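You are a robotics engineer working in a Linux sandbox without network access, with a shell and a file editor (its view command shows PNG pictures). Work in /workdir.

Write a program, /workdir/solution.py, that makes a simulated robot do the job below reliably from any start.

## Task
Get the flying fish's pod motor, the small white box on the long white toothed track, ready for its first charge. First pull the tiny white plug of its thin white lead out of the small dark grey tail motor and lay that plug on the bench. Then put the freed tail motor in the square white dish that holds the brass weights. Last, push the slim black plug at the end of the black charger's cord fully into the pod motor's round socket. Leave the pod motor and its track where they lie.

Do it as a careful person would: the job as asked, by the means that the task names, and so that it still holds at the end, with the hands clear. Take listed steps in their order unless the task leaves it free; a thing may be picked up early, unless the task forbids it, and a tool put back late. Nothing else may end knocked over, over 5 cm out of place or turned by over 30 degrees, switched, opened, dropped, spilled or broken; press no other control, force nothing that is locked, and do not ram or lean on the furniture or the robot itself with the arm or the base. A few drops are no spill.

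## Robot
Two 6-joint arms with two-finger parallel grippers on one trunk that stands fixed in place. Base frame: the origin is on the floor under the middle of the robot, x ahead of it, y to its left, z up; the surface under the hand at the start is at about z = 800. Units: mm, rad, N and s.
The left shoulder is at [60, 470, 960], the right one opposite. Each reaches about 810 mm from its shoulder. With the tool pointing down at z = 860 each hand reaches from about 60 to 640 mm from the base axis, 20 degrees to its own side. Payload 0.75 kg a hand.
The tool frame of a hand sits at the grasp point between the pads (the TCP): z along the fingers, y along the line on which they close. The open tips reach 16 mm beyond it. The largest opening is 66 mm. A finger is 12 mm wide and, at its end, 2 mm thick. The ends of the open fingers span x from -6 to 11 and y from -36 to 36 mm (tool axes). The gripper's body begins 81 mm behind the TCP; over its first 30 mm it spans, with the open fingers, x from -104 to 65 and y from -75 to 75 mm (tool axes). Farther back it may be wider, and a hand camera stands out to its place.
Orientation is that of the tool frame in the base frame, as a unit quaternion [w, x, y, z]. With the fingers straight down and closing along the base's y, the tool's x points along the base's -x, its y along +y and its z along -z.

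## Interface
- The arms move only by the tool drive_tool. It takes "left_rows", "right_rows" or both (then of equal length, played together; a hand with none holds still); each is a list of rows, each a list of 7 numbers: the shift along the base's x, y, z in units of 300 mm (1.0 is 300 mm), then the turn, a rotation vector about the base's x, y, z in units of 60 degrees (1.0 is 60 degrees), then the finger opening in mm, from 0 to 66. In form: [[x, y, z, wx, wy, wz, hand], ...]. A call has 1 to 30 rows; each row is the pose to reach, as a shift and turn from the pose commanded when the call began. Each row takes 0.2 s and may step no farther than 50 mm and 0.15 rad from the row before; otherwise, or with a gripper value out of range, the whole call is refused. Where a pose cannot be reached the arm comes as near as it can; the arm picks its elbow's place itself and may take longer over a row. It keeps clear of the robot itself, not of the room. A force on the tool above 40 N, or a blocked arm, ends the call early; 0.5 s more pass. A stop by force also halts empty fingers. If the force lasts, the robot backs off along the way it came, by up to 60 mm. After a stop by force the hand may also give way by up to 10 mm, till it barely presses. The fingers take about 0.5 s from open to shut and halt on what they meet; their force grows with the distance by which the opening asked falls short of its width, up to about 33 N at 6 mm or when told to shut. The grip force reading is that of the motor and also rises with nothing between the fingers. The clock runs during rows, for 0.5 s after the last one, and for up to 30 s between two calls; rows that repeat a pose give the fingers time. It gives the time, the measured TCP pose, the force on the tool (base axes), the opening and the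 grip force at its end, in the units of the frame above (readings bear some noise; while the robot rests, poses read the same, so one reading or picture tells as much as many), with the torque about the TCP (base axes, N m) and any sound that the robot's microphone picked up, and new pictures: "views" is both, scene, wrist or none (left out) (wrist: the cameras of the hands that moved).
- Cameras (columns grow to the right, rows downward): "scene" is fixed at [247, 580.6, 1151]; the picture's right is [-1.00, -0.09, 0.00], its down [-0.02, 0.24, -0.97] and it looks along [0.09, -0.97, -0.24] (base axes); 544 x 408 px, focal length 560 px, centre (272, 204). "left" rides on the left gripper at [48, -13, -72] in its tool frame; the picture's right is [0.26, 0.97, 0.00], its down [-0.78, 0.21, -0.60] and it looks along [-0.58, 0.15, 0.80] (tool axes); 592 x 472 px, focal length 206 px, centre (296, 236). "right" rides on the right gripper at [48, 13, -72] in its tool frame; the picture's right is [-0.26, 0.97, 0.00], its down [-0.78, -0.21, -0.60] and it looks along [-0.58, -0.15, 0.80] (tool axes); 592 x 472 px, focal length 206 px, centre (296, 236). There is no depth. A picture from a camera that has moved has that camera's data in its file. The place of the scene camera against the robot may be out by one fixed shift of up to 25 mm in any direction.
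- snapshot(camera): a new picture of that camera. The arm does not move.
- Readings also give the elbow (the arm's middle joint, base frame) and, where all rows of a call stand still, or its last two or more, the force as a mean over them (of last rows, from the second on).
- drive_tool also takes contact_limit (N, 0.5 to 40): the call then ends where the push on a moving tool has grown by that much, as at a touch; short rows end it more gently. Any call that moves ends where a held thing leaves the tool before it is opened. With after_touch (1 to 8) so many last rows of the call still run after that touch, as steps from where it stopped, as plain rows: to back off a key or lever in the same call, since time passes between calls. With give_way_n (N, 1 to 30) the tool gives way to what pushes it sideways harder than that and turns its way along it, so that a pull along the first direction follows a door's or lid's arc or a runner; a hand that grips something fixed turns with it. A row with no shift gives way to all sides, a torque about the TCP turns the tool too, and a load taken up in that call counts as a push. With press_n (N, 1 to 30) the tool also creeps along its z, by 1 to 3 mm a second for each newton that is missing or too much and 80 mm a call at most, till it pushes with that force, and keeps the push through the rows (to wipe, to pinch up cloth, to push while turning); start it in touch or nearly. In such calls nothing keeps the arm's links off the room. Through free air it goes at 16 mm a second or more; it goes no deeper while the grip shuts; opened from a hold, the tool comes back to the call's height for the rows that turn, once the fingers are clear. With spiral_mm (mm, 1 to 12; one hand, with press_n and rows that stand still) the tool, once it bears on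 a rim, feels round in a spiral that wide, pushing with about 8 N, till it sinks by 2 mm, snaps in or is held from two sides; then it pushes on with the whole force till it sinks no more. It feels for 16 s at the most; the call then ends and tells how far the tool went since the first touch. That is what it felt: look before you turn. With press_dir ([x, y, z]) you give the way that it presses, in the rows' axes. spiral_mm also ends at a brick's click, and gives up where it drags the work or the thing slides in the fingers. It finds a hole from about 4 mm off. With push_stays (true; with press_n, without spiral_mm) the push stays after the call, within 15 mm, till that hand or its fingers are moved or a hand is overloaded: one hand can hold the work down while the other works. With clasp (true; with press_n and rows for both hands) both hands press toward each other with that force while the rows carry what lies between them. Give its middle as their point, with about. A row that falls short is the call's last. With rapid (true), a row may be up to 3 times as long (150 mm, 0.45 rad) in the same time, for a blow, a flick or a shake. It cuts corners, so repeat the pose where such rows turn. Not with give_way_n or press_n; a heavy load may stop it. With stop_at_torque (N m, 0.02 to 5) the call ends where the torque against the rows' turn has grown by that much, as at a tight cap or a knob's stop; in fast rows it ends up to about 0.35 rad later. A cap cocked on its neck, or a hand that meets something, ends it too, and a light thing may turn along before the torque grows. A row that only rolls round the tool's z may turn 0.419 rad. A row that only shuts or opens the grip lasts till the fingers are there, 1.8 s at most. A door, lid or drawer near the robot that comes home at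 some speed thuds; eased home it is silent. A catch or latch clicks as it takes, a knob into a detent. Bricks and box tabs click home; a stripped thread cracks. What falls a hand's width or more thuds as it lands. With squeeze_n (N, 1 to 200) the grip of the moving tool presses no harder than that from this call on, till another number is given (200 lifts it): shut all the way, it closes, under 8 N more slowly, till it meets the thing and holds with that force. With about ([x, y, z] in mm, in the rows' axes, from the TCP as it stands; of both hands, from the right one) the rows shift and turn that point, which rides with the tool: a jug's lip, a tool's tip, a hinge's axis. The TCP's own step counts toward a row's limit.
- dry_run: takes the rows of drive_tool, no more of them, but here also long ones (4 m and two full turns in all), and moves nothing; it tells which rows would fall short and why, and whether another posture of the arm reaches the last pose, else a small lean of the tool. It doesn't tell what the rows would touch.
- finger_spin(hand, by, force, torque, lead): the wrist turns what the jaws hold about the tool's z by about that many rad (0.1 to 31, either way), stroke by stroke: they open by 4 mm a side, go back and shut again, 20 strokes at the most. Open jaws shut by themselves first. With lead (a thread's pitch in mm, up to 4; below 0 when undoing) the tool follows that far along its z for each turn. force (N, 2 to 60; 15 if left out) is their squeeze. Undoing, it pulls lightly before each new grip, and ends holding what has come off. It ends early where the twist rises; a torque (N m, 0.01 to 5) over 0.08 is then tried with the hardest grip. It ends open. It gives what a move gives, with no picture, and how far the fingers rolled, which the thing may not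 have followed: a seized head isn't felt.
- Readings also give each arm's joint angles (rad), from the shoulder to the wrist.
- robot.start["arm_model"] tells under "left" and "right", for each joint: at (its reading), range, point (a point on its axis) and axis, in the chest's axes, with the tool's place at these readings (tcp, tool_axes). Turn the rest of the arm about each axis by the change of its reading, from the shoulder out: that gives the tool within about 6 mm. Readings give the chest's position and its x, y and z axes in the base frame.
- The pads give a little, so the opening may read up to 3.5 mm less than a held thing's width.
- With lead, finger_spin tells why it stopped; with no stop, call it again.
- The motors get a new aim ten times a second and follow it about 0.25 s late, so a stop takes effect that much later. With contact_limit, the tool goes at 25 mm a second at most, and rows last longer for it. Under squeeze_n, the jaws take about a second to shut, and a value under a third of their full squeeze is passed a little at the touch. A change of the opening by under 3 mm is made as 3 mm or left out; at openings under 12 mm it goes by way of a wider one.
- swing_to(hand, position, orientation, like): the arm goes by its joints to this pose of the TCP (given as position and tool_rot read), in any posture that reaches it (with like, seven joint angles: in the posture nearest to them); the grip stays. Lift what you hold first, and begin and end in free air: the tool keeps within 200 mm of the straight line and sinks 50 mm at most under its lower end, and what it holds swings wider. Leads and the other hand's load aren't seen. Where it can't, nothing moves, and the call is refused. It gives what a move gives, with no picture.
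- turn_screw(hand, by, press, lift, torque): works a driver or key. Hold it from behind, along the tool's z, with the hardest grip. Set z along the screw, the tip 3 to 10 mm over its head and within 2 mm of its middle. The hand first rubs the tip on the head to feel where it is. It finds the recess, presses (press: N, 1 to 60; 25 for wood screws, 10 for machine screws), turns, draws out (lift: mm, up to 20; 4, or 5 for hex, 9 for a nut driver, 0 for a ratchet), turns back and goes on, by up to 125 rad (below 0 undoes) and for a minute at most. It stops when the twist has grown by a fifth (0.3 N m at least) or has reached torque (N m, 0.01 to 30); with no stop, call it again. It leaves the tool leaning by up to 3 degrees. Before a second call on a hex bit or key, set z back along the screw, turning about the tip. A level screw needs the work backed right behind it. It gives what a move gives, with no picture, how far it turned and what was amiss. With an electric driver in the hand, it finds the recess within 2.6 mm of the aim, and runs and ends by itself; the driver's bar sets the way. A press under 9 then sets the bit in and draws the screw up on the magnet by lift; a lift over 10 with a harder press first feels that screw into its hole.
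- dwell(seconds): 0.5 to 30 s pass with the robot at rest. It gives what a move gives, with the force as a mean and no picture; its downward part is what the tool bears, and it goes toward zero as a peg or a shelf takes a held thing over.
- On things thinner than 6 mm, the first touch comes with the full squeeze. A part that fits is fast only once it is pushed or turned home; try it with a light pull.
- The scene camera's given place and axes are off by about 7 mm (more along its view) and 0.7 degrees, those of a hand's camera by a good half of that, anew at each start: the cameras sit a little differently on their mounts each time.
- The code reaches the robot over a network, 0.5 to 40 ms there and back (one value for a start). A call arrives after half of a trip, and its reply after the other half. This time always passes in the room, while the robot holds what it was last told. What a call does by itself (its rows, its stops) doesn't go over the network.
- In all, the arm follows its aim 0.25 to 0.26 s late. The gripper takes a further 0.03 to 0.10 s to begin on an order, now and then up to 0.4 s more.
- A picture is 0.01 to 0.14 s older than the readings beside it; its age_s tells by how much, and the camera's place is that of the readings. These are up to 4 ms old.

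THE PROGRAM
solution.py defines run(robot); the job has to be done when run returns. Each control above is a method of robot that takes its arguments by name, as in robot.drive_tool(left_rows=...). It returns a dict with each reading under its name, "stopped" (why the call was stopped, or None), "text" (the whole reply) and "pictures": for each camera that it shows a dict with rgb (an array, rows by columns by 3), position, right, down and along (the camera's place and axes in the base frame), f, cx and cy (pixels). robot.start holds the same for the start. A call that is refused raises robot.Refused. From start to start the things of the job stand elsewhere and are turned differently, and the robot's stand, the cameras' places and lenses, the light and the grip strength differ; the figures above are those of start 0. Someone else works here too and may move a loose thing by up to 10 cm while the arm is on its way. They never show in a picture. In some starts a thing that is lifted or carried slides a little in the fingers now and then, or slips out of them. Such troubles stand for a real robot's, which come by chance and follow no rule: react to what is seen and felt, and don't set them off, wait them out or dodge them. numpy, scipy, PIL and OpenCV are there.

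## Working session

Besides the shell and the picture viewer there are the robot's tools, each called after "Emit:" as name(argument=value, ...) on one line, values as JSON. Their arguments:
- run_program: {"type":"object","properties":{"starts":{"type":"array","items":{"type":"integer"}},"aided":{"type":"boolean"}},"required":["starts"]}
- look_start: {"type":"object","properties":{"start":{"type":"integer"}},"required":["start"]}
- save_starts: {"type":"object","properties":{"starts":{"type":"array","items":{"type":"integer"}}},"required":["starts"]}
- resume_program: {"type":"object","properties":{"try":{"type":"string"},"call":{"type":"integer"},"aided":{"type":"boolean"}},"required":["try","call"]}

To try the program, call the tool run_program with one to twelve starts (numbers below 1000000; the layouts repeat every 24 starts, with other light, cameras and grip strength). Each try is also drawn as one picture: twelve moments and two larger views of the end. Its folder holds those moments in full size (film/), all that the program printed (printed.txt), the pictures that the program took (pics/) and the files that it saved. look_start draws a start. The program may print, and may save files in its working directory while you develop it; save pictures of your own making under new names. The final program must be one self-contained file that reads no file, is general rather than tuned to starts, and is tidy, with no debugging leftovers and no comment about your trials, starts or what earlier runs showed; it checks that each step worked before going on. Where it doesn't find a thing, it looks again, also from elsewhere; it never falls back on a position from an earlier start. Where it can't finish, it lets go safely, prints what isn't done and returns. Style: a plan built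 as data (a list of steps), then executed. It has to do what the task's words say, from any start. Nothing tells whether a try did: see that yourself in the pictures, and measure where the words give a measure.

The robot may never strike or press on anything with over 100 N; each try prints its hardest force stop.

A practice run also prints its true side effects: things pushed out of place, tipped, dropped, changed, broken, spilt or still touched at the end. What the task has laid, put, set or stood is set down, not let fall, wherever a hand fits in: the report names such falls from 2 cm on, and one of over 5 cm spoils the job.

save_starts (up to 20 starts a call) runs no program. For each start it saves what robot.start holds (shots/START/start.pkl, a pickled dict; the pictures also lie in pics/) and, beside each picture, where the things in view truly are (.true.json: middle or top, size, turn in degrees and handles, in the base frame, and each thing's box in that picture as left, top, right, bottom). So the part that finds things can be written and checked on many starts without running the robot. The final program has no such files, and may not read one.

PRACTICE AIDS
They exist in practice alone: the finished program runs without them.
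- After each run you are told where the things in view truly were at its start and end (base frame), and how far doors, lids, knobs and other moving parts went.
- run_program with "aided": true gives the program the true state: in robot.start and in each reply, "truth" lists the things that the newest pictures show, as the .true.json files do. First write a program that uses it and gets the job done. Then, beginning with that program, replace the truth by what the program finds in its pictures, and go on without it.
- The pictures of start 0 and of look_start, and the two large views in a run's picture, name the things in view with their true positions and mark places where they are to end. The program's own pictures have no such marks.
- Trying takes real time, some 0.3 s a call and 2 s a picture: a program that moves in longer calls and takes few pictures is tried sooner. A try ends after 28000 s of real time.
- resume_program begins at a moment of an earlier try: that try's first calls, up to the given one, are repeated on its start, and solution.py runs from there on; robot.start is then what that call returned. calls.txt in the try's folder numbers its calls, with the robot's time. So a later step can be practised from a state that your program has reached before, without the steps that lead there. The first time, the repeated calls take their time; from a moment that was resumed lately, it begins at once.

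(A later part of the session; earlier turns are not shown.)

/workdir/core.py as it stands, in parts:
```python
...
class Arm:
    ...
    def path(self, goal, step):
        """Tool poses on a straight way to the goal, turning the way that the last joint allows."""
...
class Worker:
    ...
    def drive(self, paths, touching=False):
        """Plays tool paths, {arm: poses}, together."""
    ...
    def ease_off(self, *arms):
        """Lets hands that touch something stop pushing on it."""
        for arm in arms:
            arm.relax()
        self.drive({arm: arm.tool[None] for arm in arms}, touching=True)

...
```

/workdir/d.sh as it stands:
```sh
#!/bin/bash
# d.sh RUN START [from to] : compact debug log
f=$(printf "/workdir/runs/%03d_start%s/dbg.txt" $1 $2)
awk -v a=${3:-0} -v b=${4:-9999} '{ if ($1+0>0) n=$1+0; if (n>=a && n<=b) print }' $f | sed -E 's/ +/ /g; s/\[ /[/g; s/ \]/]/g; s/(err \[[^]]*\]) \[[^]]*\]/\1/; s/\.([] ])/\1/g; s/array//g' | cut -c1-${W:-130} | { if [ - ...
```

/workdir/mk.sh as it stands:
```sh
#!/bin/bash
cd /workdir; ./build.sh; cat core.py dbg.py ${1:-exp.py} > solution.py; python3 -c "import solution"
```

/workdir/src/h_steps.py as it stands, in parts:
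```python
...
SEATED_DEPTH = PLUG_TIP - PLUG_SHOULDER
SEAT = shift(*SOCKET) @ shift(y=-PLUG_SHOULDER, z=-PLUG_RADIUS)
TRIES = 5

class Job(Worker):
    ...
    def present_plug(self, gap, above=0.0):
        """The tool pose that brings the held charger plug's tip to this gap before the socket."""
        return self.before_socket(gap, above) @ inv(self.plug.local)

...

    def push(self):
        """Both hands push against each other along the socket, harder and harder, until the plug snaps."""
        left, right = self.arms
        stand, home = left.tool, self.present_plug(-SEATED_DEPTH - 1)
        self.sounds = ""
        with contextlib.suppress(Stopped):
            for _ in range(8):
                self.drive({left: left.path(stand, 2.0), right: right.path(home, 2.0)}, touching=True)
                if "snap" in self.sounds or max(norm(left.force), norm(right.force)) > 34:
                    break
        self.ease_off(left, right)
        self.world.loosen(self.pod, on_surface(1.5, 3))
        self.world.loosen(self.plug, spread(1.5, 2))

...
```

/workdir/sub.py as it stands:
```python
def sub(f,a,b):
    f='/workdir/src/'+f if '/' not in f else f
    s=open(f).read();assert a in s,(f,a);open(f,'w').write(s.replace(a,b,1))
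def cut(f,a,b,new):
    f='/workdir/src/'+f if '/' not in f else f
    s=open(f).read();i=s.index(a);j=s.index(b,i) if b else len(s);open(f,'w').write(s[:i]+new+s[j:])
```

View /workdir/v/a.png

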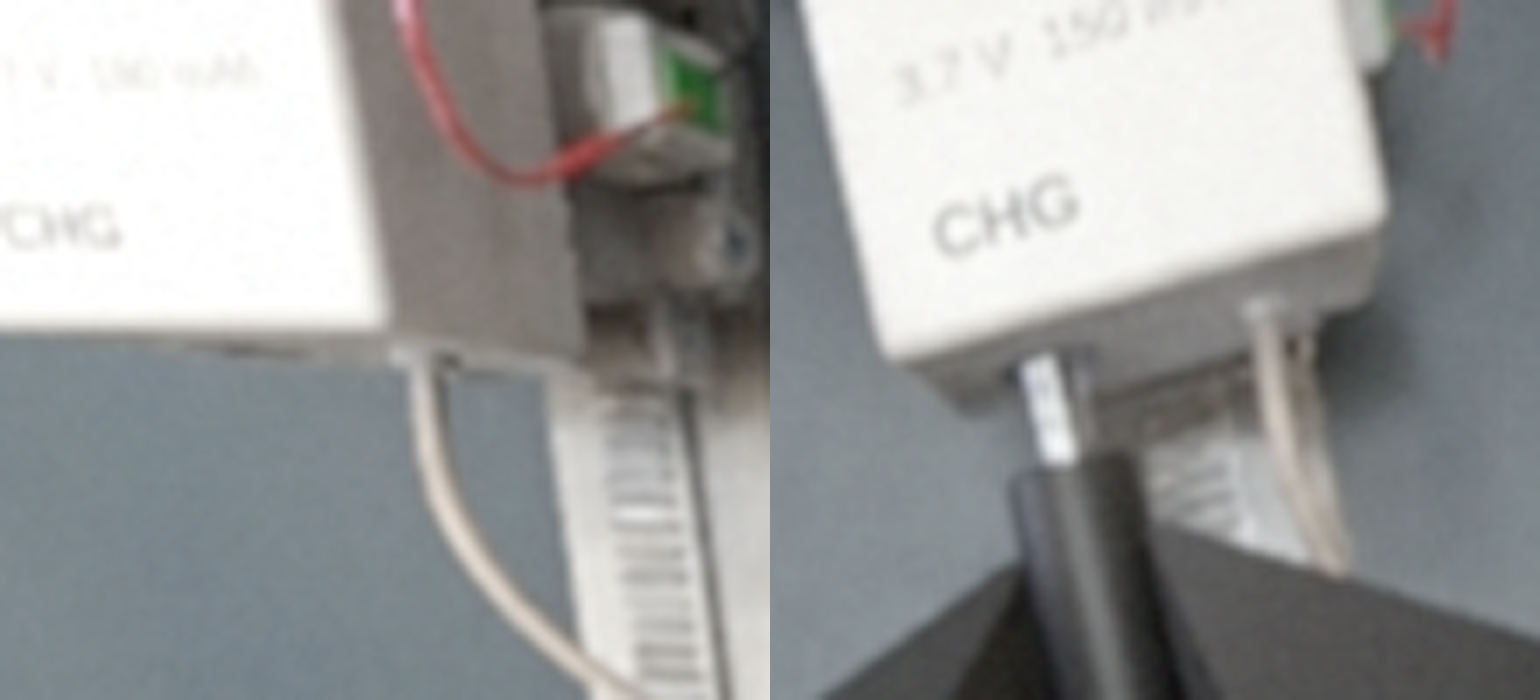

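```bash
cd /workdir; for s in 9 12; do W=150 ./d.sh 23 $s | awk '/== connect/{c=1} /== enter_socket/{c=0} c' | tail -22; done;  W=150 ./d.sh 23 12 | awk '/== enter_socket/{c=1} /== push/{c=0} c' | grep -v look
```

```text
171 mv l n27 t326 [343 23.8 882.1] err [-3.3 7 -12.9] F [3 -0 6] w 58.2
172 mv l n2 t327 [344.5 19.1 887.5] err [-1.8 2.3 -7.5] F [0 -1 -7] w 58.2
173 mv l n1 t328 [345.4 19.2 863.1] err [-0.9 2.4 0.2] F [2 -2 6] w 58.2
174 look l | pod d166 q0.93 s1.00 e3.0/0.5 m1
175 mv l n4 t331 [344.2 5.1 834.7] err [-1.9 4.1 -3.8] F [-10 11 4] w 58.2
176 mv l n1 t332 [346.1 0.3 838.7] err [0 -0.7 0.2] F [-5 7 4] w 58.2
177 look l | pod d138 q0.89 s1.00 e0.2/0.2 m0
178 mv l n4 t334 [346.4 -9.7 823.8] err [0.5 -1.9 -1.3] F [-10 12 3] w 58.2
179 mv l n1 t336 [345.1 -8.7 823.2] err [-0.9 -0.9 -1.9] F [8 -10 -5] w 58.2
180 mv l n1 t336 [345.3 -5.7 820.9] err [-0.7 2.1 -4.2] F [13 -13 -6] w 58.2
181 mv l n2 t338 [347.9 -8.1 825.3] err [2 -0.3 0.2] F [-1 2 -8] w 58.2
182 mv l n1 t339 [346.3 -9 827] err [0.3 -1.2 1.9] F [9 -10 -7] w 58.2
183 mv l n1 t340 [344.2 -7.7 826.3] err [-1.8 0.1 1.2] F [1 -1 4] w 58.2
184 mv l n1 t340 [345.7 -6.9 824.4] err [-0.3 0.9 -0.7] F [-7 7 3] w 58.2
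185 look l | pod d122 q0.89 s1.00 e0.4/0.1 m0
186 fingers l 0 -> 28.8 30.9 [346.3 -7.1 824.2] F [-3 4 4]
187 look l | pod d122 q0.91 s0.89 e0.7/0.2 m0
188 mv r n13 t348 [339.2 -82.3 829.9] err [-1 -2.5 1.3] F [-9 -10 2] w 7.8
189 mv r n1 t348 [340 -79.5 828.1] err [-0.2 0.3 -0.5] F [-7 -9 6] w 7.8
190 look r | pod d144 q0.83 s0.65 e0.7/0.5 m0 | char d102 q0.73 s0.38 e0.8/1.4 m1
191 look l | pod d122 q0.91 s0.84 e0.6/0.2 m1 | char d126 q0.53 s0.55 e0.6/3.6 m2
 REL [1.1 -12.8 1.1] [2.1 -0.3 -1.4]
183 mv r n1 t331 [363.5 -261.9 804.8] err [-0 -0.1 0.1] F [6 -2 9] w 30.0
184 fingers r 0 -> 7.9 32.2 [360.1 -260.9 804.6] F [1 -2 9]
185 look r | char d101 q0.64 s0.55 e0.8/0.6 m1
186 mv r n2 t334 [357.9 -261.2 830.4] err [-2.3 -0.3 -2.5] F [1 -1 -9] w 7.9
187 mv r n6 t336 [335.6 -125.4 830.4] err [-0.4 -3.4 -2.5] F [-9 -8 4] w 7.9
188 look r | pod d164 q0.81 s0.57 e4.5/0.7 m1 | char d101 q0.60 s0.55 e0.5/0.2 m0
189 mv l n27 t344 [337.4 14.9 873.2] err [-6.3 6.6 -21.8] F [-1 2 4] w 58.1
190 mv l n3 t345 [343.1 8.6 895.8] err [-0.6 0.4 0.8] F [1 -2 -7] w 58.1
191 mv l n2 t346 [341.8 11.1 862.6] err [-1.9 2.8 -0.4] F [3 -4 6] w 58.1
192 look l | pod d170 q0.94 s1.00 e2.9/0.5 m1
193 mv l n4 t349 [338.7 -4.3 833.9] err [-4.7 3 -4.7] F [-10 13 4] w 58.1
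194 mv l n1 t350 [342.5 -8.4 838.6] err [-0.9 -1.1 -0.1] F [-8 9 2] w 58.1
195 look l | pod d143 q0.91 s1.00 e0.5/0.1 m0
196 mv l n4 t352 [344.1 -13.8 824.7] err [1 2.2 -0.6] F [-10 13 3] w 58.1
197 mv l n1 t353 [342.4 -16.8 824.4] err [-0.7 -0.8 -0.9] F [-9 13 3] w 58.1
198 look l | pod d127 q0.92 s1.00 e0.2/0.0 m0
199 fingers l 0 -> 28.7 32.2 [343.7 -17.2 824.7] F [-10 12 2]
200 look l | pod d128 q0.92 s0.88 e0.8/0.3 m1
201 mv r n14 t360 [336.6 -86 831.9] err [0.1 -0.2 0.6] F [-7 -8 5] w 7.9
202 look r | pod d144 q0.77 s0.67 e0.9/0.2 m0 | char d101 q0.65 s0.55 e0.2/0.2 m0
203 look l | pod d128 q0.92 s0.83 e0.7/0.2 m1 | char d128 q0.60 s0.55 e1.3/0.5 m2
 REL [0.4 -13.5 3.2] [-0.5 -0.2 -0.1]
== enter_socket t 362.5
204 mv r n3 t364 [337.7 -78.1 829.7] err [1 -0.2 0.2] F [-9 -9 4] w 7.9
 REL [1.8 -5.3 1.1] [-0.2 -0.2 -0.3]
207 mv r n3 t368 [335.1 -75.3 828.7] err [-1.6 -0.2 0.5] F [-8 -10 3] w 7.9
208 mv r n2 t370 [335 -73.4 829.2] err [-1.7 1.7 1.1] F [-10 -7 3] w 7.9
209 mv r n2 t371 [336.3 -75.7 826.9] err [-0.4 -0.6 -1.3] F [-7 -8 3] w 7.9
210 mv r n1 t372 [336.8 -77 824.9] err [0 -1.9 -3.2] F [10 8 -7] w 7.9
211 mv r n3 t373 [334.7 -76.1 826.8] err [-2 -1 -1.3] F [-2 0 -8] w 7.9
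212 mv r n2 t374 [337.1 -73.4 829.8] err [0.3 1.7 1.6] F [-3 -2 -6] w 7.9
213 mv r n2 t375 [338.5 -75.6 827.9] err [1.8 -0.5 -0.3] F [10 10 -6] w 7.9
 REL [1.7 -3.3 -0.2] [-0.2 -0.4 0.2]
216 mv r n2 t379 [336 -75.4 828.6] err [-0.8 0.1 0.2] F [9 11 -6] w 7.9
 REL [-1.3 -3.2 -0.1] [0.2 0.3 -0.1]
219 mv r n1 t382 [335.8 -76.8 827.9] err [-0.9 -1.1 -0.5] F [-3 -3 -7] w 7.9
220 mv r n1 t383 [337.4 -76.3 828.5] err [0.6 -0.6 0.2] F [-8 -8 3] w 7.9
 REL [1.1 -3.2 0.8] [-0.1 -0.1 -0.3]
223 mv r n1 t387 [337.3 -74.4 829.2] err [0.4 1.3 1] F [-7 -6 3] w 7.9
224 mv r n2 t388 [336.5 -74.7 828.9] err [-0.4 1 0.6] F [-2 -2 4] w 7.9
225 mv r n1 t389 [335.9 -76.1 827.6] err [-0.9 -0.4 -0.7] F [2 3 3] w 7.9
226 mv r n1 t390 [336 -76.4 827.3] err [-0.8 -0.7 -1] F [1 1 3] w 7.9
227 mv r n1 t391 [337.8 -78.3 825.9] err [0.9 -2.6 -2.4] F [-8 -9 1] w 7.9
228 mv r n3 t392 [337 -74.6 829.2] err [0.1 1 1] F [-3 -4 -6] w 7.9
229 mv r n1 t393 [337.4 -75.8 827.7] err [0.6 -0.2 -0.6] F [11 7 -4] w 7.9
 REL [0.5 -3.1 -0.5] [-0 -0.6 -0.1]
232 mv r n10 t399 [337 -71.2 827.4] err [0.1 -4.3 -0.8] F [-10 -12 4] w 7.9
 REL [-0.1 1.9 -0.5] [-0.3 0 0]
 -> True
```

```bash
cd /workdir; cat > e1.py <<'E'
from sub import *
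cut('h_steps.py','    def push(self)','        self.ease_off(left, right)','''    def push(self):
        """Both hands push against each other along the socket, harder each time, up to a firm push."""
        left, right = self.arms
        stand, beyond = left.tool, self.present_plug(-SEATED_DEPTH - 2)
        self.sounds = ""
        with contextlib.suppress(Stopped):
            for _ in range(5):
                self.drive({left: left.path(stand, 2.0), right: right.path(beyond, 2.0)}, touching=True)
                if max(norm(left.force), norm(right.force)) > FIRM_PUSH:
                    break
''')
sub('h_steps.py','TRIES = 5','FIRM_PUSH = 30.0  # N, as read: about half of it is the joints\' friction\nTRIES = 5')
E
python3 e1.py; ./mk.sh
```

```text
(no output)
```

Emit:
run_program(starts=[14,15,16,17,18,19,20,21,22,23])

```text
start 14: the program ran to its end; ended at 413 s after 228 calls; force stops 0; side effects: none; picture: runs/024_start14/film.png
truly, at the start (base frame, mm): tail motor middle [490.0, -130.0, 813.0], turned 0.0 degrees; parts dish middle [487.0, 11.0, 811.0], turned -146.0 degrees; charger plug middle [370.0, -261.0, 805.0], turned 0.0 degrees; pod motor middle [354.0, -24.0, 823.0], turned 0.0 degrees; toothed track middle [350.0, -25.0, 802.0], slid to -0.0 (shut -130.0, open 140.0); brass ballast weight middle [470.0, 0.0, 811.0], turned -146.0 degrees; brass ballast weight middle [493.0, 39.0, 811.0], turned -146.0 degrees; brass ballast weight middle [498.0, -6.0, 811.0], turned -146.0 degrees; battery lid catch middle [493.0, 177.0, 832.0], slid to 0.0 (shut 0.0, open 7.0); battery lid middle [496.0, 210.0, 829.0], turned to -0.0 degrees (shut 0.0, open 105.0); rocker arm middle [490.0, -130.0, 840.0], turned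 to 0.0 degrees (shut 0.0, open 35.0); dive key middle [536.0, 177.0, 829.0], slid to -0.0 (shut 0.0, open 2.0); climb key middle [559.0, 177.0, 829.0], slid to -0.0 (shut 0.0, open 2.0); remote control middle [530.0, 210.0, 814.0], turned -90.0 degrees; tail lead middle [521.0, -112.0, 804.0]; charger cord middle [346.0, -399.0, 803.0]
truly, at the end (base frame, mm): tail lead plug middle [490.0, -138.0, 803.0], turned 29.0 degrees; tail motor middle [475.0, 34.0, 817.0], turned 124.0 degrees; parts dish middle [488.0, 13.0, 811.0], turned -146.0 degrees; charger plug middle [349.0, -62.0, 830.0], turned 1.0 degrees; pod motor middle [359.0, -24.0, 823.0], turned 1.0 degrees; charger cord middle [346.0, -356.0, 805.0]; battery lid middle [496.0, 210.0, 829.0], turned to -0.0 degrees (shut 0.0, open 105.0); battery lid catch middle [493.0, 177.0, 832.0], slid to 0.0 (shut 0.0, open 7.0); remote control middle [530.0, 210.0, 814.0], turned -90.0 degrees; pod power switch middle [352.0, -17.0, 843.0], slid to 0.0 (shut 0.0, open 6.0); battery charger middle [509.0, -447.0, 815.0], turned -2.0 degrees; toothed track middle [355.0, -26.0, 802.0], slid to -0.0 (shut -130.0, open 140.0); rocker arm middle [475.0, 34.0, 844.0], turned to -0.0 degrees (shut 0.0, open 35.0); tail lead middle [530.0, -99.0, 803.0]; brass ballast weight middle [472.0, 2.0, 811.0], turned -146.0 degrees; brass ballast weight middle [507.0, 21.0, 811.0], turned -146.0 degrees
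truly, parts that move: toothed track slides from -130 (shut) to 140 (open) mm: -0 at the start, -0 to -0 on the way, -0 at the end; battery lid catch slides from 0 (shut) to 7 (open) mm: 0 at the start, 0 to 0 on the way, 0 at the end; battery lid turns from 0 (shut) to 105 (open) degrees: -0 at the start, -0 to -0 on the way, -0 at the end; rocker arm turns from 0 (shut) to 35 (open) degrees: 0 at the start, 0 to 0 on the way, -0 at the end; dive key slides from 0 (shut) to 2 (open) mm: -0 at the start, -0 to -0 on the way, -0 at the end; climb key slides from 0 (shut) to 2 (open) mm: -0 at the start, -0 to -0 on the way, -0 at the end; pod power switch slides from 0 (shut) to 6 (open) mm: 0 at the start, 0 to 0 on the way, 0 at the end
228 The job is done.

start 15: the program ran to its end; ended at 407 s after 233 calls; force stops 0; side effects: none; picture: runs/024_start15/film.png
truly, at the start (base frame, mm): tail motor middle [490.0, -130.0, 813.0], turned 0.0 degrees; parts dish middle [458.0, 60.0, 811.0], turned -108.0 degrees; charger plug middle [370.0, -261.0, 805.0], turned 0.0 degrees; pod motor middle [354.0, -24.0, 823.0], turned 0.0 degrees; toothed track middle [350.0, -25.0, 802.0], slid to -0.0 (shut -130.0, open 140.0); brass ballast weight middle [452.0, 41.0, 811.0], turned -108.0 degrees; brass ballast weight middle [445.0, 85.0, 811.0], turned -108.0 degrees; brass ballast weight middle [477.0, 54.0, 811.0], turned -108.0 degrees; rocker arm middle [490.0, -130.0, 840.0], turned to -0.0 degrees (shut 0.0, open 35.0); battery lid catch middle [493.0, 177.0, 832.0], slid to 0.0 (shut 0.0, open 7.0); battery lid middle [496.0, 210.0, 829.0], turned to -0.0 degrees (shut 0.0, open 105.0); dive key middle [536.0, 177.0, 829.0], slid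 to -0.0 (shut 0.0, open 2.0); tail lead middle [520.0, -113.0, 804.0]; climb key middle [559.0, 177.0, 829.0], slid to -0.0 (shut 0.0, open 2.0); remote control middle [530.0, 210.0, 814.0], turned -90.0 degrees; tail right key middle [548.0, 231.0, 829.0], slid to -0.0 (shut 0.0, open 2.0)
truly, at the end (base frame, mm): tail motor middle [436.0, 68.0, 817.0], turned -18.0 degrees; parts dish middle [461.0, 62.0, 811.0], turned -108.0 degrees; charger plug middle [346.0, -61.0, 830.0], turned 0.0 degrees; pod motor middle [357.0, -24.0, 823.0], turned 0.0 degrees; charger cord middle [345.0, -356.0, 805.0]; battery lid middle [496.0, 210.0, 829.0], turned to -0.0 degrees (shut 0.0, open 105.0); battery lid catch middle [493.0, 177.0, 832.0], slid to 0.0 (shut 0.0, open 7.0); rocker arm middle [436.0, 68.0, 844.0], turned to -0.0 degrees (shut 0.0, open 35.0); pod power switch middle [350.0, -17.0, 843.0], slid to 0.0 (shut 0.0, open 6.0); tail left key middle [548.0, 253.0, 829.0], slid to -0.0 (shut 0.0, open 2.0); tail right key middle [548.0, 231.0, 829.0], slid to -0.0 (shut 0.0, open 2.0); remote control middle [530.0, 210.0, 814.0], turned -90.0 degrees; battery charger middle [509.0, -447.0, 815.0], turned -2.0 degrees; dive key middle [536.0, 177.0, 829.0], slid to -0.0 (shut 0.0, open 2.0); toothed track middle [353.0, -25.0, 802.0], slid to 0.0 (shut -130.0, open 140.0); brass ballast weight middle [473.0, 79.0, 811.0], turned -108.0 degrees
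truly, parts that move: toothed track slides from -130 (shut) to 140 (open) mm: -0 at the start, -0 to -0 on the way, 0 at the end; rocker arm turns from 0 (shut) to 35 (open) degrees: -0 at the start, -0 to -0 on the way, -0 at the end; battery lid catch slides from 0 (shut) to 7 (open) mm: 0 at the start, 0 to 0 on the way, 0 at the end; battery lid turns from 0 (shut) to 105 (open) degrees: -0 at the start, -0 to -0 on the way, -0 at the end; dive key slides from 0 (shut) to 2 (open) mm: -0 at the start, -0 to -0 on the way, -0 at the end; climb key slides from 0 (shut) to 2 (open) mm: -0 at the start, -0 to -0 on the way, -0 at the end; tail right key slides from 0 (shut) to 2 (open) mm: -0 at the start, -0 to -0 on the way, -0 at the end; pod power switch slides from 0 (shut) to 6 (open) mm: 0 at the start, 0 to 0 on the way, 0 at the end
156 Trouble on the way to push the charger's plug into the pod motor's socket: the right fingers stand at 0.0 mm on the charger plug
233 The job is done.

start 16: the program ran to its end; ended at 416 s after 224 calls; force stops 0; side effects: none; picture: runs/024_start16/film.png
truly, at the start (base frame, mm): tail lead plug middle [490.0, -119.0, 817.0], turned 0.0 degrees; tail motor middle [490.0, -80.0, 813.0], turned 0.0 degrees; parts dish middle [494.0, 114.0, 811.0], turned -139.0 degrees; charger plug middle [370.0, -211.0, 805.0], turned 0.0 degrees; pod motor middle [354.0, 26.0, 823.0], turned 0.0 degrees; toothed track middle [350.0, 25.0, 802.0], slid to -0.0 (shut -130.0, open 140.0); charger cord middle [346.0, -349.0, 803.0]; battery charger middle [509.0, -397.0, 815.0], turned -2.0 degrees; brass ballast weight middle [479.0, 101.0, 811.0], turned -139.0 degrees; brass ballast weight middle [496.0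, 142.0, 811.0], turned -139.0 degrees; brass ballast weight middle [507.0, 99.0, 811.0], turned -139.0 degrees; battery lid catch middle [493.0, 227.0, 832.0], slid to 0.0 (shut 0.0, open 7.0); rocker arm middle [490.0, -80.0, 840.0], turned to -0.0 degrees (shut 0.0, open 35.0); battery lid middle [496.0, 260.0, 829.0], turned to -0.0 degrees (shut 0.0, open 105.0); dive key middle [536.0, 227.0, 829.0], slid to -0.0 (shut 0.0, open 2.0); remote power switch middle [527.0, 264.0, 831.0], slid to 0.0 (shut 0.0, open 8.0)
truly, at the end (base frame, mm): tail motor middle [516.0, 132.0, 817.0], turned 42.0 degrees; parts dish middle [496.0, 115.0, 811.0], turned -139.0 degrees; charger plug middle [346.0, -11.0, 830.0], turned 0.0 degrees; pod motor middle [357.0, 26.0, 823.0], turned 0.0 degrees; charger cord middle [345.0, -306.0, 805.0]; battery lid middle [496.0, 260.0, 829.0], turned to -0.0 degrees (shut 0.0, open 105.0); battery lid catch middle [493.0, 227.0, 832.0], slid to 0.0 (shut 0.0, open 7.0); remote power switch middle [527.0, 264.0, 831.0], slid to 0.0 (shut 0.0, open 8.0); pod power switch middle [350.0, 33.0, 843.0], slid to -0.0 (shut 0.0, open 6.0); battery charger middle [509.0, -397.0, 815.0], turned -2.0 degrees; dive key middle [536.0, 227.0, 829.0], slid to -0.0 (shut 0.0, open 2.0); remote control middle [530.0, 260.0, 814.0], turned -90.0 degrees; brass ballast weight middle [478.0, 126.0, 811.0], turned -138.0 degrees; tail right key middle [548.0, 281.0, 829.0], slid to -0.0 (shut 0.0, open 2.0); rocker arm middle [516.0, 132.0, 844.0], turned to -0.0 degrees (shut 0.0, open 35.0); channel switch middle [560.0, 256.0, 831.0], slid to 8.0 (shut 0.0, open 8.0)
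truly, parts that move: toothed track slides from -130 (shut) to 140 (open) mm: -0 at the start, -0 to -0 on the way, 0 at the end; battery lid catch slides from 0 (shut) to 7 (open) mm: 0 at the start, 0 to 0 on the way, 0 at the end; rocker arm turns from 0 (shut) to 35 (open) degrees: -0 at the start, -0 to -0 on the way, -0 at the end; battery lid turns from 0 (shut) to 105 (open) degrees: -0 at the start, -0 to -0 on the way, -0 at the end; dive key slides from 0 (shut) to 2 (open) mm: -0 at the start, -0 to -0 on the way, -0 at the end; remote power switch slides from 0 (shut) to 8 (open) mm: 0 at the start, 0 to 0 on the way, 0 at the end; climb key slides from 0 (shut) to 2 (open) mm: -0 at the start, -0 to -0 on the way, -0 at the end; channel switch slides from 0 (shut) to 8 (open) mm: 8 at the start, 8 to 8 on the way, 8 at the end
224 The job is done.

start 17: the program ran to its end; ended at 674 s after 415 calls; force stops 1, the hardest at 40 N; side effects: none; picture: runs/024_start17/film.png
truly, at the start (base frame, mm): tail lead plug middle [490.0, -169.0, 817.0], turned 0.0 degrees; tail motor middle [490.0, -130.0, 813.0], turned 0.0 degrees; parts dish middle [501.0, 26.0, 811.0], turned -70.0 degrees; charger plug middle [370.0, -261.0, 805.0], turned 0.0 degrees; pod motor middle [354.0, -24.0, 823.0], turned 0.0 degrees; toothed track middle [350.0, -25.0, 802.0], slid to -0.0 (shut -130.0, open 140.0); charger cord middle [346.0, -399.0, 803.0]; battery charger middle [509.0, -447.0, 815.0], turned -2.0 degrees; brass ballast weight middle [475.0, 38.0, 811.0], turned -70.0 degrees; rocker arm middle [490.0, -130.0, 840.0], turned to 0.0 degrees (shut 0.0, open 35.0); brass ballast weight middle [508.0, 7.0, 811.0], turned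 -70.0 degrees; brass ballast weight middle [520.0, 33.0, 811.0], turned -70.0 degrees; battery lid catch middle [493.0, 177.0, 832.0], slid to 0.0 (shut 0.0, open 7.0); battery lid middle [496.0, 210.0, 829.0], turned to -0.0 degrees (shut 0.0, open 105.0); dive key middle [536.0, 177.0, 829.0], slid to -0.0 (shut 0.0, open 2.0); tail lead middle [524.0, -111.0, 804.0]
truly, at the end (base frame, mm): tail motor middle [514.0, 0.0, 817.0], turned 110.0 degrees; parts dish middle [504.0, 24.0, 811.0], turned -70.0 degrees; charger plug middle [307.0, -58.0, 830.0], turned 1.0 degrees; pod motor middle [317.0, -20.0, 823.0], turned 1.0 degrees; charger cord middle [333.0, -355.0, 805.0]; battery lid middle [496.0, 210.0, 829.0], turned to -0.0 degrees (shut 0.0, open 105.0); battery lid catch middle [493.0, 177.0, 832.0], slid to 0.0 (shut 0.0, open 7.0); pod power switch middle [310.0, -13.0, 843.0], slid to 0.0 (shut 0.0, open 6.0); tail left key middle [548.0, 253.0, 829.0], slid to -0.0 (shut 0.0, open 2.0); tail right key middle [548.0, 231.0, 829.0], slid to -0.0 (shut 0.0, open 2.0); remote control middle [530.0, 210.0, 814.0], turned -90.0 degrees; dive key middle [536.0, 177.0, 829.0], slid to -0.0 (shut 0.0, open 2.0); battery charger middle [509.0, -447.0, 815.0], turned -2.0 degrees; toothed track middle [313.0, -21.0, 802.0], slid to -0.0 (shut -130.0, open 140.0); climb key middle [559.0, 177.0, 829.0], slid to -0.0 (shut 0.0, open 2.0); brass ballast weight middle [477.0, 36.0, 811.0], turned -70.0 degrees
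truly, parts that move: toothed track slides from -130 (shut) to 140 (open) mm: -0 at the start, -0.1 to -0 on the way, -0 at the end; rocker arm turns from 0 (shut) to 35 (open) degrees: 0 at the start, 0 to 0 on the way, -0 at the end; battery lid catch slides from 0 (shut) to 7 (open) mm: 0 at the start, 0 to 0 on the way, 0 at the end; battery lid turns from 0 (shut) to 105 (open) degrees: -0 at the start, -0 to -0 on the way, -0 at the end; dive key slides from 0 (shut) to 2 (open) mm: -0 at the start, -0 to -0 on the way, -0 at the end; climb key slides from 0 (shut) to 2 (open) mm: -0 at the start, -0 to -0 on the way, -0 at the end; pod power switch slides from 0 (shut) to 6 (open) mm: 0 at the start, 0 to 0 on the way, 0 at the end; tail left key slides from 0 (shut) to 2 (open) mm: -0 at the start, -0 to -0 on the way, -0 at the end
232 Trouble on the way to push the charger's plug into the pod motor's socket: the charger plug is not where it was expected
289 Trouble on the way to push the charger's plug into the pod motor's socket: the right hand does not get to its place
318 Trouble on the way to push the charger's plug into the pod motor's socket: a move was stopped: stopped in row 2 (right hand): the force on the tool passed its limit at 40 N (the readings are from after the stop); the commanded pose is now the measured one
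415 The job is done.

start 18: the program ran to its end; ended at 460 s after 264 calls; force stops 0; side effects: none; picture: runs/024_start18/film.png
truly, at the start (base frame, mm): tail motor middle [490.0, -80.0, 813.0], turned 0.0 degrees; parts dish middle [447.0, 119.0, 811.0], turned -176.0 degrees; charger plug middle [370.0, -211.0, 805.0], turned 0.0 degrees; pod motor middle [354.0, 26.0, 823.0], turned 0.0 degrees; pod power switch middle [347.0, 34.0, 843.0], slid to 0.0 (shut 0.0, open 6.0); toothed track middle [350.0, 25.0, 802.0], slid to -0.0 (shut -130.0, open 140.0); brass ballast weight middle [427.0, 118.0, 811.0], turned -176.0 degrees; brass ballast weight middle [448.0, 99.0, 811.0], turned -176.0 degrees; charger cord middle [346.0, -349.0, 803.0]; rocker arm middle [490.0, -80.0, 840.0], turned to -0.0 degrees (shut 0.0, open 35.0); brass ballast weight middle [466.0, 140.0, 811.0], turned -176.0 degrees; battery lid catch middle [493.0, 227.0, 832.0], slid to 0.0 (shut 0.0, open 7.0); tail lead middle [520.0, -63.0, 804.0]; battery lid middle [496.0, 260.0, 829.0], turned to -0.0 degrees (shut 0.0, open 105.0); battery charger middle [509.0, -397.0, 815.0], turned -2.0 degrees; dive key middle [536.0, 227.0, 829.0], slid to -0.0 (shut 0.0, open 2.0)
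truly, at the end (base frame, mm): tail motor middle [422.0, 115.0, 817.0], turned 4.0 degrees; parts dish middle [447.0, 118.0, 811.0], turned -176.0 degrees; charger plug middle [344.0, -12.0, 830.0], turned 0.0 degrees; pod motor middle [355.0, 25.0, 823.0], turned 0.0 degrees; charger cord middle [344.0, -306.0, 805.0]; rocker arm middle [422.0, 115.0, 844.0], turned to 0.0 degrees (shut 0.0, open 35.0); battery lid middle [496.0, 260.0, 829.0], turned to -0.0 degrees (shut 0.0, open 105.0); battery lid catch middle [493.0, 227.0, 832.0], slid to 0.0 (shut 0.0, open 7.0); brass ballast weight middle [465.0, 139.0, 811.0], turned -176.0 degrees; brass ballast weight middle [450.0, 121.0, 811.0], turned -176.0 degrees; battery charger middle [509.0, -397.0, 815.0], turned -2.0 degrees; dive key middle [536.0, 227.0, 829.0], slid to -0.0 (shut 0.0, open 2.0); pod power switch middle [348.0, 32.0, 843.0], slid to 0.0 (shut 0.0, open 6.0); remote control middle [530.0, 260.0, 814.0], turned -90.0 degrees; tail right key middle [548.0, 281.0, 829.0], slid to -0.0 (shut 0.0, open 2.0); tail left key middle [548.0, 303.0, 829.0], slid to -0.0 (shut 0.0, open 2.0)
truly, parts that move: pod power switch slides from 0 (shut) to 6 (open) mm: 0 at the start, 0 to 0 on the way, 0 at the end; toothed track slides from -130 (shut) to 140 (open) mm: -0 at the start, -0 to -0 on the way, 0 at the end; rocker arm turns from 0 (shut) to 35 (open) degrees: -0 at the start, -0 to -0 on the way, 0 at the end; battery lid catch slides from 0 (shut) to 7 (open) mm: 0 at the start, 0 to 0 on the way, 0 at the end; battery lid turns from 0 (shut) to 105 (open) degrees: -0 at the start, -0 to -0 on the way, -0 at the end; dive key slides from 0 (shut) to 2 (open) mm: -0 at the start, -0 to -0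 on the way, -0 at the end; climb key slides from 0 (shut) to 2 (open) mm: -0 at the start, -0 to -0 on the way, -0 at the end; tail right key slides from 0 (shut) to 2 (open) mm: -0 at the start, -0 to -0 on the way, -0 at the end
65 Trouble on the way to pull the lead's plug out of the tail motor and lay it on the bench: the right fingers stand at 10.7 mm on the lead's plug
264 The job is done.

start 19: the program ran to its end; ended at 387 s after 208 calls; force stops 0; side effects: none; picture: runs/024_start19/film.png
truly, at the start (base frame, mm): tail motor middle [490.0, -130.0, 813.0], turned 0.0 degrees; parts dish middle [488.0, 30.0, 811.0], turned -53.0 degrees; charger plug middle [370.0, -261.0, 805.0], turned 0.0 degrees; pod motor middle [354.0, -24.0, 823.0], turned 0.0 degrees; toothed track middle [350.0, -25.0, 802.0], slid to -0.0 (shut -130.0, open 140.0); brass ballast weight middle [460.0, 34.0, 811.0], turned -53.0 degrees; brass ballast weight middle [500.0, 14.0, 811.0], turned -53.0 degrees; brass ballast weight middle [504.0, 42.0, 811.0], turned -53.0 degrees; battery lid catch middle [493.0, 177.0, 832.0], slid to 0.0 (shut 0.0, open 7.0); rocker arm middle [490.0, -130.0, 840.0], turned to -0.0 degrees (shut 0.0, open 35.0); battery lid middle [496.0, 210.0, 829.0], turned to -0.0 degrees (shut 0.0, open 105.0); dive key middle [536.0, 177.0, 829.0], slid to -0.0 (shut 0.0, open 2.0); climb key middle [559.0, 177.0, 829.0], slid to -0.0 (shut 0.0, open 2.0); tail lead middle [520.0, -113.0, 804.0]; remote control middle [530.0, 210.0, 814.0], turned -90.0 degrees; charger cord middle [346.0, -399.0, 803.0]
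truly, at the end (base frame, mm): tail motor middle [473.0, 54.0, 817.0], turned 128.0 degrees; parts dish middle [490.0, 32.0, 811.0], turned -52.0 degrees; charger plug middle [344.0, -60.0, 830.0], turned 1.0 degrees; pod motor middle [354.0, -23.0, 823.0], turned 0.0 degrees; charger cord middle [345.0, -354.0, 805.0]; battery lid middle [496.0, 210.0, 829.0], turned to -0.0 degrees (shut 0.0, open 105.0); battery lid catch middle [493.0, 177.0, 832.0], slid to 0.0 (shut 0.0, open 7.0); pod power switch middle [347.0, -16.0, 843.0], slid to 0.0 (shut 0.0, open 6.0); remote control middle [530.0, 210.0, 814.0], turned -90.0 degrees; dive key middle [536.0, 177.0, 829.0], slid to -0.0 (shut 0.0, open 2.0); battery charger middle [509.0, -447.0, 815.0], turned -2.0 degrees; rocker arm middle [473.0, 54.0, 844.0], turned to -0.0 degrees (shut 0.0, open 35.0); toothed track middle [350.0, -24.0, 802.0], slid to 0.0 (shut -130.0, open 140.0); climb key middle [559.0, 177.0, 829.0], slid to -0.0 (shut 0.0, open 2.0); tail lead middle [525.0, -103.0, 803.0]; brass ballast weight middle [506.0, 44.0, 811.0], turned -52.0 degrees
truly, parts that move: toothed track slides from -130 (shut) to 140 (open) mm: -0 at the start, -0 to -0 on the way, 0 at the end; battery lid catch slides from 0 (shut) to 7 (open) mm: 0 at the start, 0 to 0 on the way, 0 at the end; rocker arm turns from 0 (shut) to 35 (open) degrees: -0 at the start, -0 to -0 on the way, -0 at the end; battery lid turns from 0 (shut) to 105 (open) degrees: -0 at the start, -0 to -0 on the way, -0 at the end; dive key slides from 0 (shut) to 2 (open) mm: -0 at the start, -0 to -0 on the way, -0 at the end; climb key slides from 0 (shut) to 2 (open) mm: -0 at the start, -0 to -0 on the way, -0 at the end; remote power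 switch slides from 0 (shut) to 8 (open) mm: 0 at the start, 0 to 0 on the way, 0 at the end; pod power switch slides from 0 (shut) to 6 (open) mm: 0 at the start, 0 to 0 on the way, 0 at the end
208 The job is done.

start 20: the program ran to its end; ended at 195 s after 70 calls; force stops 0; side effects: none; picture: runs/024_start20/film.png
truly, at the start (base frame, mm): tail motor middle [490.0, -80.0, 813.0], turned 0.0 degrees; parts dish middle [492.0, 117.0, 811.0], turned 108.0 degrees; charger plug middle [370.0, -211.0, 805.0], turned 0.0 degrees; pod motor middle [354.0, 26.0, 823.0], turned 0.0 degrees; toothed track middle [350.0, 25.0, 802.0], slid to -0.0 (shut -130.0, open 140.0); brass ballast weight middle [473.0, 111.0, 811.0], turned 108.0 degrees; brass ballast weight middle [486.0, 136.0, 811.0], turned 108.0 degrees; battery lid catch middle [493.0, 227.0, 832.0], slid to 0.0 (shut 0.0, open 7.0); brass ballast weight middle [517.0, 104.0, 811.0], turned 108.0 degrees; battery lid middle [496.0, 260.0, 829.0], turned to -0.0 degrees (shut 0.0, open 105.0); dive key middle [536.0, 227.0, 829.0], slid to -0.0 (shut 0.0, open 2.0); rocker arm middle [490.0, -80.0, 840.0], turned to 0.0 degrees (shut 0.0, open 35.0); climb key middle [559.0, 227.0, 829.0], slid to -0.0 (shut 0.0, open 2.0); remote control middle [530.0, 260.0, 814.0], turned -90.0 degrees; tail right key middle [548.0, 281.0, 829.0], slid to -0.0 (shut 0.0, open 2.0); tail lead middle [521.0, -63.0, 804.0]
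truly, at the end (base frame, mm): tail lead plug middle [490.0, -119.0, 817.0], turned 0.0 degrees; tail motor middle [490.0, -80.0, 813.0], turned 0.0 degrees; parts dish middle [492.0, 117.0, 811.0], turned 108.0 degrees; charger plug middle [370.0, -211.0, 805.0], turned 0.0 degrees; pod motor middle [354.0, 26.0, 823.0], turned 0.0 degrees; charger cord middle [346.0, -349.0, 803.0]; battery lid middle [496.0, 260.0, 829.0], turned to -0.0 degrees (shut 0.0, open 105.0); battery lid catch middle [493.0, 227.0, 832.0], slid to 0.0 (shut 0.0, open 7.0); battery charger middle [509.0, -397.0, 815.0], turned -2.0 degrees; pod power switch middle [347.0, 34.0, 843.0], slid to 0.0 (shut 0.0, open 6.0); remote control middle [530.0, 260.0, 814.0], turned -90.0 degrees; brass ballast weight middle [486.0, 136.0, 811.0], turned 108.0 degrees; brass ballast weight middle [473.0, 111.0, 811.0], turned 108.0 degrees; rocker arm middle [490.0, -80.0, 840.0], turned to 0.0 degrees (shut 0.0, open 35.0); toothed track middle [350.0, 25.0, 802.0], slid to -0.0 (shut -130.0, open 140.0); brass ballast weight middle [517.0, 104.0, 811.0], turned 108.0 degrees
truly, parts that move: toothed track slides from -130 (shut) to 140 (open) mm: -0 at the start, -0 to -0 on the way, -0 at the end; battery lid catch slides from 0 (shut) to 7 (open) mm: 0 at the start, 0 to 0 on the way, 0 at the end; battery lid turns from 0 (shut) to 105 (open) degrees: -0 at the start, -0 to -0 on the way, -0 at the end; dive key slides from 0 (shut) to 2 (open) mm: -0 at the start, -0 to -0 on the way, -0 at the end; rocker arm turns from 0 (shut) to 35 (open) degrees: 0 at the start, 0 to 0 on the way, 0 at the end; climb key slides from 0 (shut) to 2 (open) mm: -0 at the start, -0 to -0 on the way, -0 at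 the end; tail right key slides from 0 (shut) to 2 (open) mm: -0 at the start, -0 to -0 on the way, -0 at the end; remote power switch slides from 0 (shut) to 8 (open) mm: 0 at the start, 0 to 0 on the way, 0 at the end
12 Trouble on the way to pull the lead's plug out of the tail motor and lay it on the bench: the charger plug is not where it was expected
26 Trouble on the way to pull the lead's plug out of the tail motor and lay it on the bench: the charger plug is not where it was expected
40 Trouble on the way to pull the lead's plug out of the tail motor and lay it on the bench: the charger plug is not where it was expected
54 Trouble on the way to pull the lead's plug out of the tail motor and lay it on the bench: the charger plug is not where it was expected
68 Trouble on the way to pull the lead's plug out of the tail motor and lay it on the bench: the charger plug is not where it was expected
70 Not done: pull the lead's plug out of the tail motor and lay it on the bench
70 Not done: put the tail motor in the dish
70 Not done: push the charger's plug into the pod motor's socket

start 21: the program ran to its end; ended at 506 s after 300 calls; force stops 0; side effects: none; picture: runs/024_start21/film.png
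truly, at the start (base frame, mm): tail motor middle [490.0, -130.0, 813.0], turned 0.0 degrees; parts dish middle [484.0, 80.0, 811.0], turned 92.0 degrees; charger plug middle [370.0, -261.0, 805.0], turned 0.0 degrees; pod motor middle [354.0, -24.0, 823.0], turned 0.0 degrees; toothed track middle [350.0, -25.0, 802.0], slid to -0.0 (shut -130.0, open 140.0); brass ballast weight middle [464.0, 79.0, 811.0], turned 92.0 degrees; brass ballast weight middle [483.0, 100.0, 811.0], turned 92.0 degrees; battery lid catch middle [493.0, 177.0, 832.0], slid to 0.0 (shut 0.0, open 7.0); brass ballast weight middle [505.0, 61.0, 811.0], turned 92.0 degrees; battery lid middle [496.0, 210.0, 829.0], turned to -0.0 degrees (shut 0.0, open 105.0); dive key middle [536.0, 177.0, 829.0], slid to -0.0 (shut 0.0, open 2.0); climb key middle [559.0, 177.0, 829.0], slid to -0.0 (shut 0.0, open 2.0); remote control middle [530.0, 210.0, 814.0], turned -90.0 degrees; rocker arm middle [490.0, -130.0, 840.0], turned to -0.0 degrees (shut 0.0, open 35.0); tail right key middle [548.0, 231.0, 829.0], slid to -0.0 (shut 0.0, open 2.0); tail left key middle [548.0, 253.0, 829.0], slid to -0.0 (shut 0.0, open 2.0)
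truly, at the end (base frame, mm): tail motor middle [460.0, 77.0, 817.0], turned 3.0 degrees; parts dish middle [484.0, 79.0, 811.0], turned 92.0 degrees; charger plug middle [349.0, -63.0, 830.0], turned 0.0 degrees; pod motor middle [360.0, -25.0, 823.0], turned 0.0 degrees; charger cord middle [344.0, -348.0, 806.0]; battery lid middle [496.0, 210.0, 829.0], turned to -0.0 degrees (shut 0.0, open 105.0); battery lid catch middle [493.0, 177.0, 832.0], slid to 0.0 (shut 0.0, open 7.0); pod power switch middle [353.0, -18.0, 843.0], slid to 0.0 (shut 0.0, open 6.0); rocker arm middle [460.0, 77.0, 844.0], turned to 0.0 degrees (shut 0.0, open 35.0); remote control middle [530.0, 210.0, 814.0], turned -90.0 degrees; dive key middle [536.0, 177.0, 829.0], slid to -0.0 (shut 0.0, open 2.0); toothed track middle [356.0, -27.0, 802.0], slid to -0.0 (shut -130.0, open 140.0); climb key middle [559.0, 177.0, 829.0], slid to -0.0 (shut 0.0, open 2.0); brass ballast weight middle [487.0, 73.0, 811.0], turned 92.0 degrees; tail lead middle [519.0, -104.0, 803.0]; brass ballast weight middle [505.0, 60.0, 811.0], turned 92.0 degrees
truly, parts that move: toothed track slides from -130 (shut) to 140 (open) mm: -0 at the start, -0.1 to -0 on the way, -0 at the end; battery lid catch slides from 0 (shut) to 7 (open) mm: 0 at the start, 0 to 0 on the way, 0 at the end; battery lid turns from 0 (shut) to 105 (open) degrees: -0 at the start, -0 to -0 on the way, -0 at the end; dive key slides from 0 (shut) to 2 (open) mm: -0 at the start, -0 to -0 on the way, -0 at the end; climb key slides from 0 (shut) to 2 (open) mm: -0 at the start, -0 to -0 on the way, -0 at the end; rocker arm turns from 0 (shut) to 35 (open) degrees: -0 at the start, -0 to -0 on the way, 0 at the end; tail right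 key slides from 0 (shut) to 2 (open) mm: -0 at the start, -0 to -0 on the way, -0 at the end; tail left key slides from 0 (shut) to 2 (open) mm: -0 at the start, -0 to -0 on the way, -0 at the end
206 Trouble on the way to push the charger's plug into the pod motor's socket: the charger plug is not where it was expected
300 The job is done.

start 22: the program ran to its end; ended at 470 s after 267 calls; force stops 6, the hardest at 40 N; side effects: none; picture: runs/024_start22/film.png
truly, at the start (base frame, mm): tail motor middle [490.0, -130.0, 813.0], turned 0.0 degrees; parts dish middle [457.0, -13.0, 811.0], turned -177.0 degrees; charger plug middle [370.0, -261.0, 805.0], turned 0.0 degrees; pod motor middle [354.0, -24.0, 823.0], turned 0.0 degrees; pod power switch middle [347.0, -16.0, 843.0], slid to 0.0 (shut 0.0, open 6.0); toothed track middle [350.0, -25.0, 802.0], slid to -0.0 (shut -130.0, open 140.0); brass ballast weight middle [437.0, -14.0, 811.0], turned -177.0 degrees; brass ballast weight middle [458.0, -33.0, 811.0], turned -177.0 degrees; brass ballast weight middle [476.0, 8.0, 811.0], turned -177.0 degrees; rocker arm middle [490.0, -130.0, 840.0], turned to 0.0 degrees (shut 0.0, open 35.0); battery lid catch middle [493.0, 177.0, 832.0], slid to 0.0 (shut 0.0, open 7.0); charger cord middle [346.0, -399.0, 803.0]; battery lid middle [496.0, 210.0, 829.0], turned to -0.0 degrees (shut 0.0, open 105.0); dive key middle [536.0, 177.0, 829.0], slid to -0.0 (shut 0.0, open 2.0); tail lead middle [523.0, -115.0, 804.0]; climb key middle [559.0, 177.0, 829.0], slid to -0.0 (shut 0.0, open 2.0)
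truly, at the end (base frame, mm): tail lead plug middle [471.0, -172.0, 803.0], turned 28.0 degrees; tail motor middle [415.0, -114.0, 814.0], turned 43.0 degrees; parts dish middle [440.0, 12.0, 811.0], turned -170.0 degrees; charger plug middle [370.0, -261.0, 805.0], turned 0.0 degrees; pod motor middle [354.0, -24.0, 823.0], turned 0.0 degrees; charger cord middle [346.0, -399.0, 803.0]; rocker arm middle [415.0, -115.0, 841.0], turned to -0.0 degrees (shut 0.0, open 35.0); battery lid middle [496.0, 210.0, 829.0], turned to -0.0 degrees (shut 0.0, open 105.0); battery lid catch middle [493.0, 177.0, 832.0], slid to 0.0 (shut 0.0, open 7.0); pod power switch middle [347.0, -16.0, 843.0], slid to 0.0 (shut 0.0, open 6.0); tail left key middle [548.0, 253.0, 829.0], slid to -0.0 (shut 0.0, open 2.0); tail right key middle [548.0, 231.0, 829.0], slid to -0.0 (shut 0.0, open 2.0); remote control middle [530.0, 210.0, 814.0], turned -90.0 degrees; dive key middle [536.0, 177.0, 829.0], slid to -0.0 (shut 0.0, open 2.0); battery charger middle [509.0, -447.0, 815.0], turned -2.0 degrees; toothed track middle [350.0, -25.0, 802.0], slid to -0.0 (shut -130.0, open 140.0)
truly, parts that move: pod power switch slides from 0 (shut) to 6 (open) mm: 0 at the start, 0 to 0 on the way, 0 at the end; toothed track slides from -130 (shut) to 140 (open) mm: -0 at the start, -0 to -0 on the way, -0 at the end; rocker arm turns from 0 (shut) to 35 (open) degrees: 0 at the start, 0 to 0 on the way, -0 at the end; battery lid catch slides from 0 (shut) to 7 (open) mm: 0 at the start, 0 to 0 on the way, 0 at the end; battery lid turns from 0 (shut) to 105 (open) degrees: -0 at the start, -0 to -0 on the way, -0 at the end; dive key slides from 0 (shut) to 2 (open) mm: -0 at the start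, -0 to -0 on the way, -0 at the end; climb key slides from 0 (shut) to 2 (open) mm: -0 at the start, -0 to -0 on the way, -0 at the end; tail left key slides from 0 (shut) to 2 (open) mm: -0 at the start, -0 to -0 on the way, -0 at the end
120 Trouble on the way to put the tail motor in the dish: a move was stopped: stopped in row 2 (right hand): the force on the tool passed its limit at 40 N (the readings are from after the stop); the commanded pose is now the measured one
164 Trouble on the way to put the tail motor in the dish: a move was stopped: stopped in row 3 (right hand): the force on the tool passed its limit at 40 N (the readings are from after the stop); the commanded pose is now the measured one
196 Trouble on the way to put the tail motor in the dish: a move was stopped: stopped in row 3 (right hand): the force on the tool passed its limit at 40 N (the readings are from after the stop); the commanded pose is now the measured one
226 Trouble on the way to put the tail motor in the dish: a move was stopped: stopped in row 3 (right hand): the force on the tool passed its limit at 40 N (the readings are from after the stop); the commanded pose is now the measured one
260 Trouble on the way to put the tail motor in the dish: a move was stopped: stopped in row 3 (right hand): the force on the tool passed its limit at 40 N (the readings are from after the stop); the commanded pose is now the measured one
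267 Not done: put the tail motor in the dish
267 Not done: push the charger's plug into the pod motor's socket

start 23: the program ran to its end; ended at 444 s after 257 calls; force stops 0; side effects: none; picture: runs/024_start23/film.png
truly, at the start (base frame, mm): tail motor middle [490.0, -130.0, 813.0], turned 0.0 degrees; parts dish middle [471.0, 7.0, 811.0], turned -173.0 degrees; charger plug middle [370.0, -261.0, 805.0], turned 0.0 degrees; pod motor middle [354.0, -24.0, 823.0], turned 0.0 degrees; toothed track middle [350.0, -25.0, 802.0], slid to -0.0 (shut -130.0, open 140.0); brass ballast weight middle [451.0, 5.0, 811.0], turned -173.0 degrees; brass ballast weight middle [473.0, -13.0, 811.0], turned -173.0 degrees; brass ballast weight middle [489.0, 29.0, 811.0], turned -173.0 degrees; rocker arm middle [490.0, -130.0, 840.0], turned to -0.0 degrees (shut 0.0, open 35.0); battery lid catch middle [493.0, 177.0, 832.0], slid to 0.0 (shut 0.0, open 7.0); charger cord middle [346.0, -399.0, 803.0]; battery lid middle [496.0, 210.0, 829.0], turned to -0.0 degrees (shut 0.0, open 105.0); tail lead middle [521.0, -114.0, 804.0]; dive key middle [536.0, 177.0, 829.0], slid to -0.0 (shut 0.0, open 2.0); climb key middle [559.0, 177.0, 829.0], slid to -0.0 (shut 0.0, open 2.0); remote control middle [530.0, 210.0, 814.0], turned -90.0 degrees
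truly, at the end (base frame, mm): tail lead plug middle [489.0, -152.0, 803.0], turned 34.0 degrees; tail motor middle [469.0, 29.0, 817.0], turned 97.0 degrees; parts dish middle [470.0, 5.0, 811.0], turned -174.0 degrees; charger plug middle [348.0, -61.0, 830.0], turned 0.0 degrees; pod motor middle [358.0, -24.0, 823.0], turned 0.0 degrees; charger cord middle [346.0, -354.0, 805.0]; battery lid catch middle [493.0, 177.0, 832.0], slid to 0.0 (shut 0.0, open 7.0); pod power switch middle [351.0, -17.0, 843.0], slid to 0.0 (shut 0.0, open 6.0); remote control middle [530.0, 210.0, 814.0], turned -90.0 degrees; dive key middle [536.0, 177.0, 829.0], slid to -0.0 (shut 0.0, open 2.0); battery charger middle [509.0, -447.0, 815.0], turned -2.0 degrees; toothed track middle [354.0, -25.0, 802.0], slid to -0.0 (shut -130.0, open 140.0); climb key middle [559.0, 177.0, 829.0], slid to -0.0 (shut 0.0, open 2.0); rocker arm middle [469.0, 29.0, 844.0], turned to -0.0 degrees (shut 0.0, open 35.0); tail lead middle [530.0, -105.0, 803.0]; brass ballast weight middle [472.0, -14.0, 811.0], turned -174.0 degrees
truly, parts that move: toothed track slides from -130 (shut) to 140 (open) mm: -0 at the start, -0.1 to -0 on the way, -0 at the end; rocker arm turns from 0 (shut) to 35 (open) degrees: -0 at the start, -0 to -0 on the way, -0 at the end; battery lid catch slides from 0 (shut) to 7 (open) mm: 0 at the start, 0 to 0 on the way, 0 at the end; battery lid turns from 0 (shut) to 105 (open) degrees: -0 at the start, -0 to -0 on the way, -0 at the end; dive key slides from 0 (shut) to 2 (open) mm: -0 at the start, -0 to -0 on the way, -0 at the end; climb key slides from 0 (shut) to 2 (open) mm: -0 at the start, -0 to -0 on the way, -0 at the end; remote power switch slides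 from 0 (shut) to 8 (open) mm: 0 at the start, 0 to 0 on the way, 0 at the end; pod power switch slides from 0 (shut) to 6 (open) mm: 0 at the start, 0 to 0 on the way, 0 at the end
257 The job is done.
```

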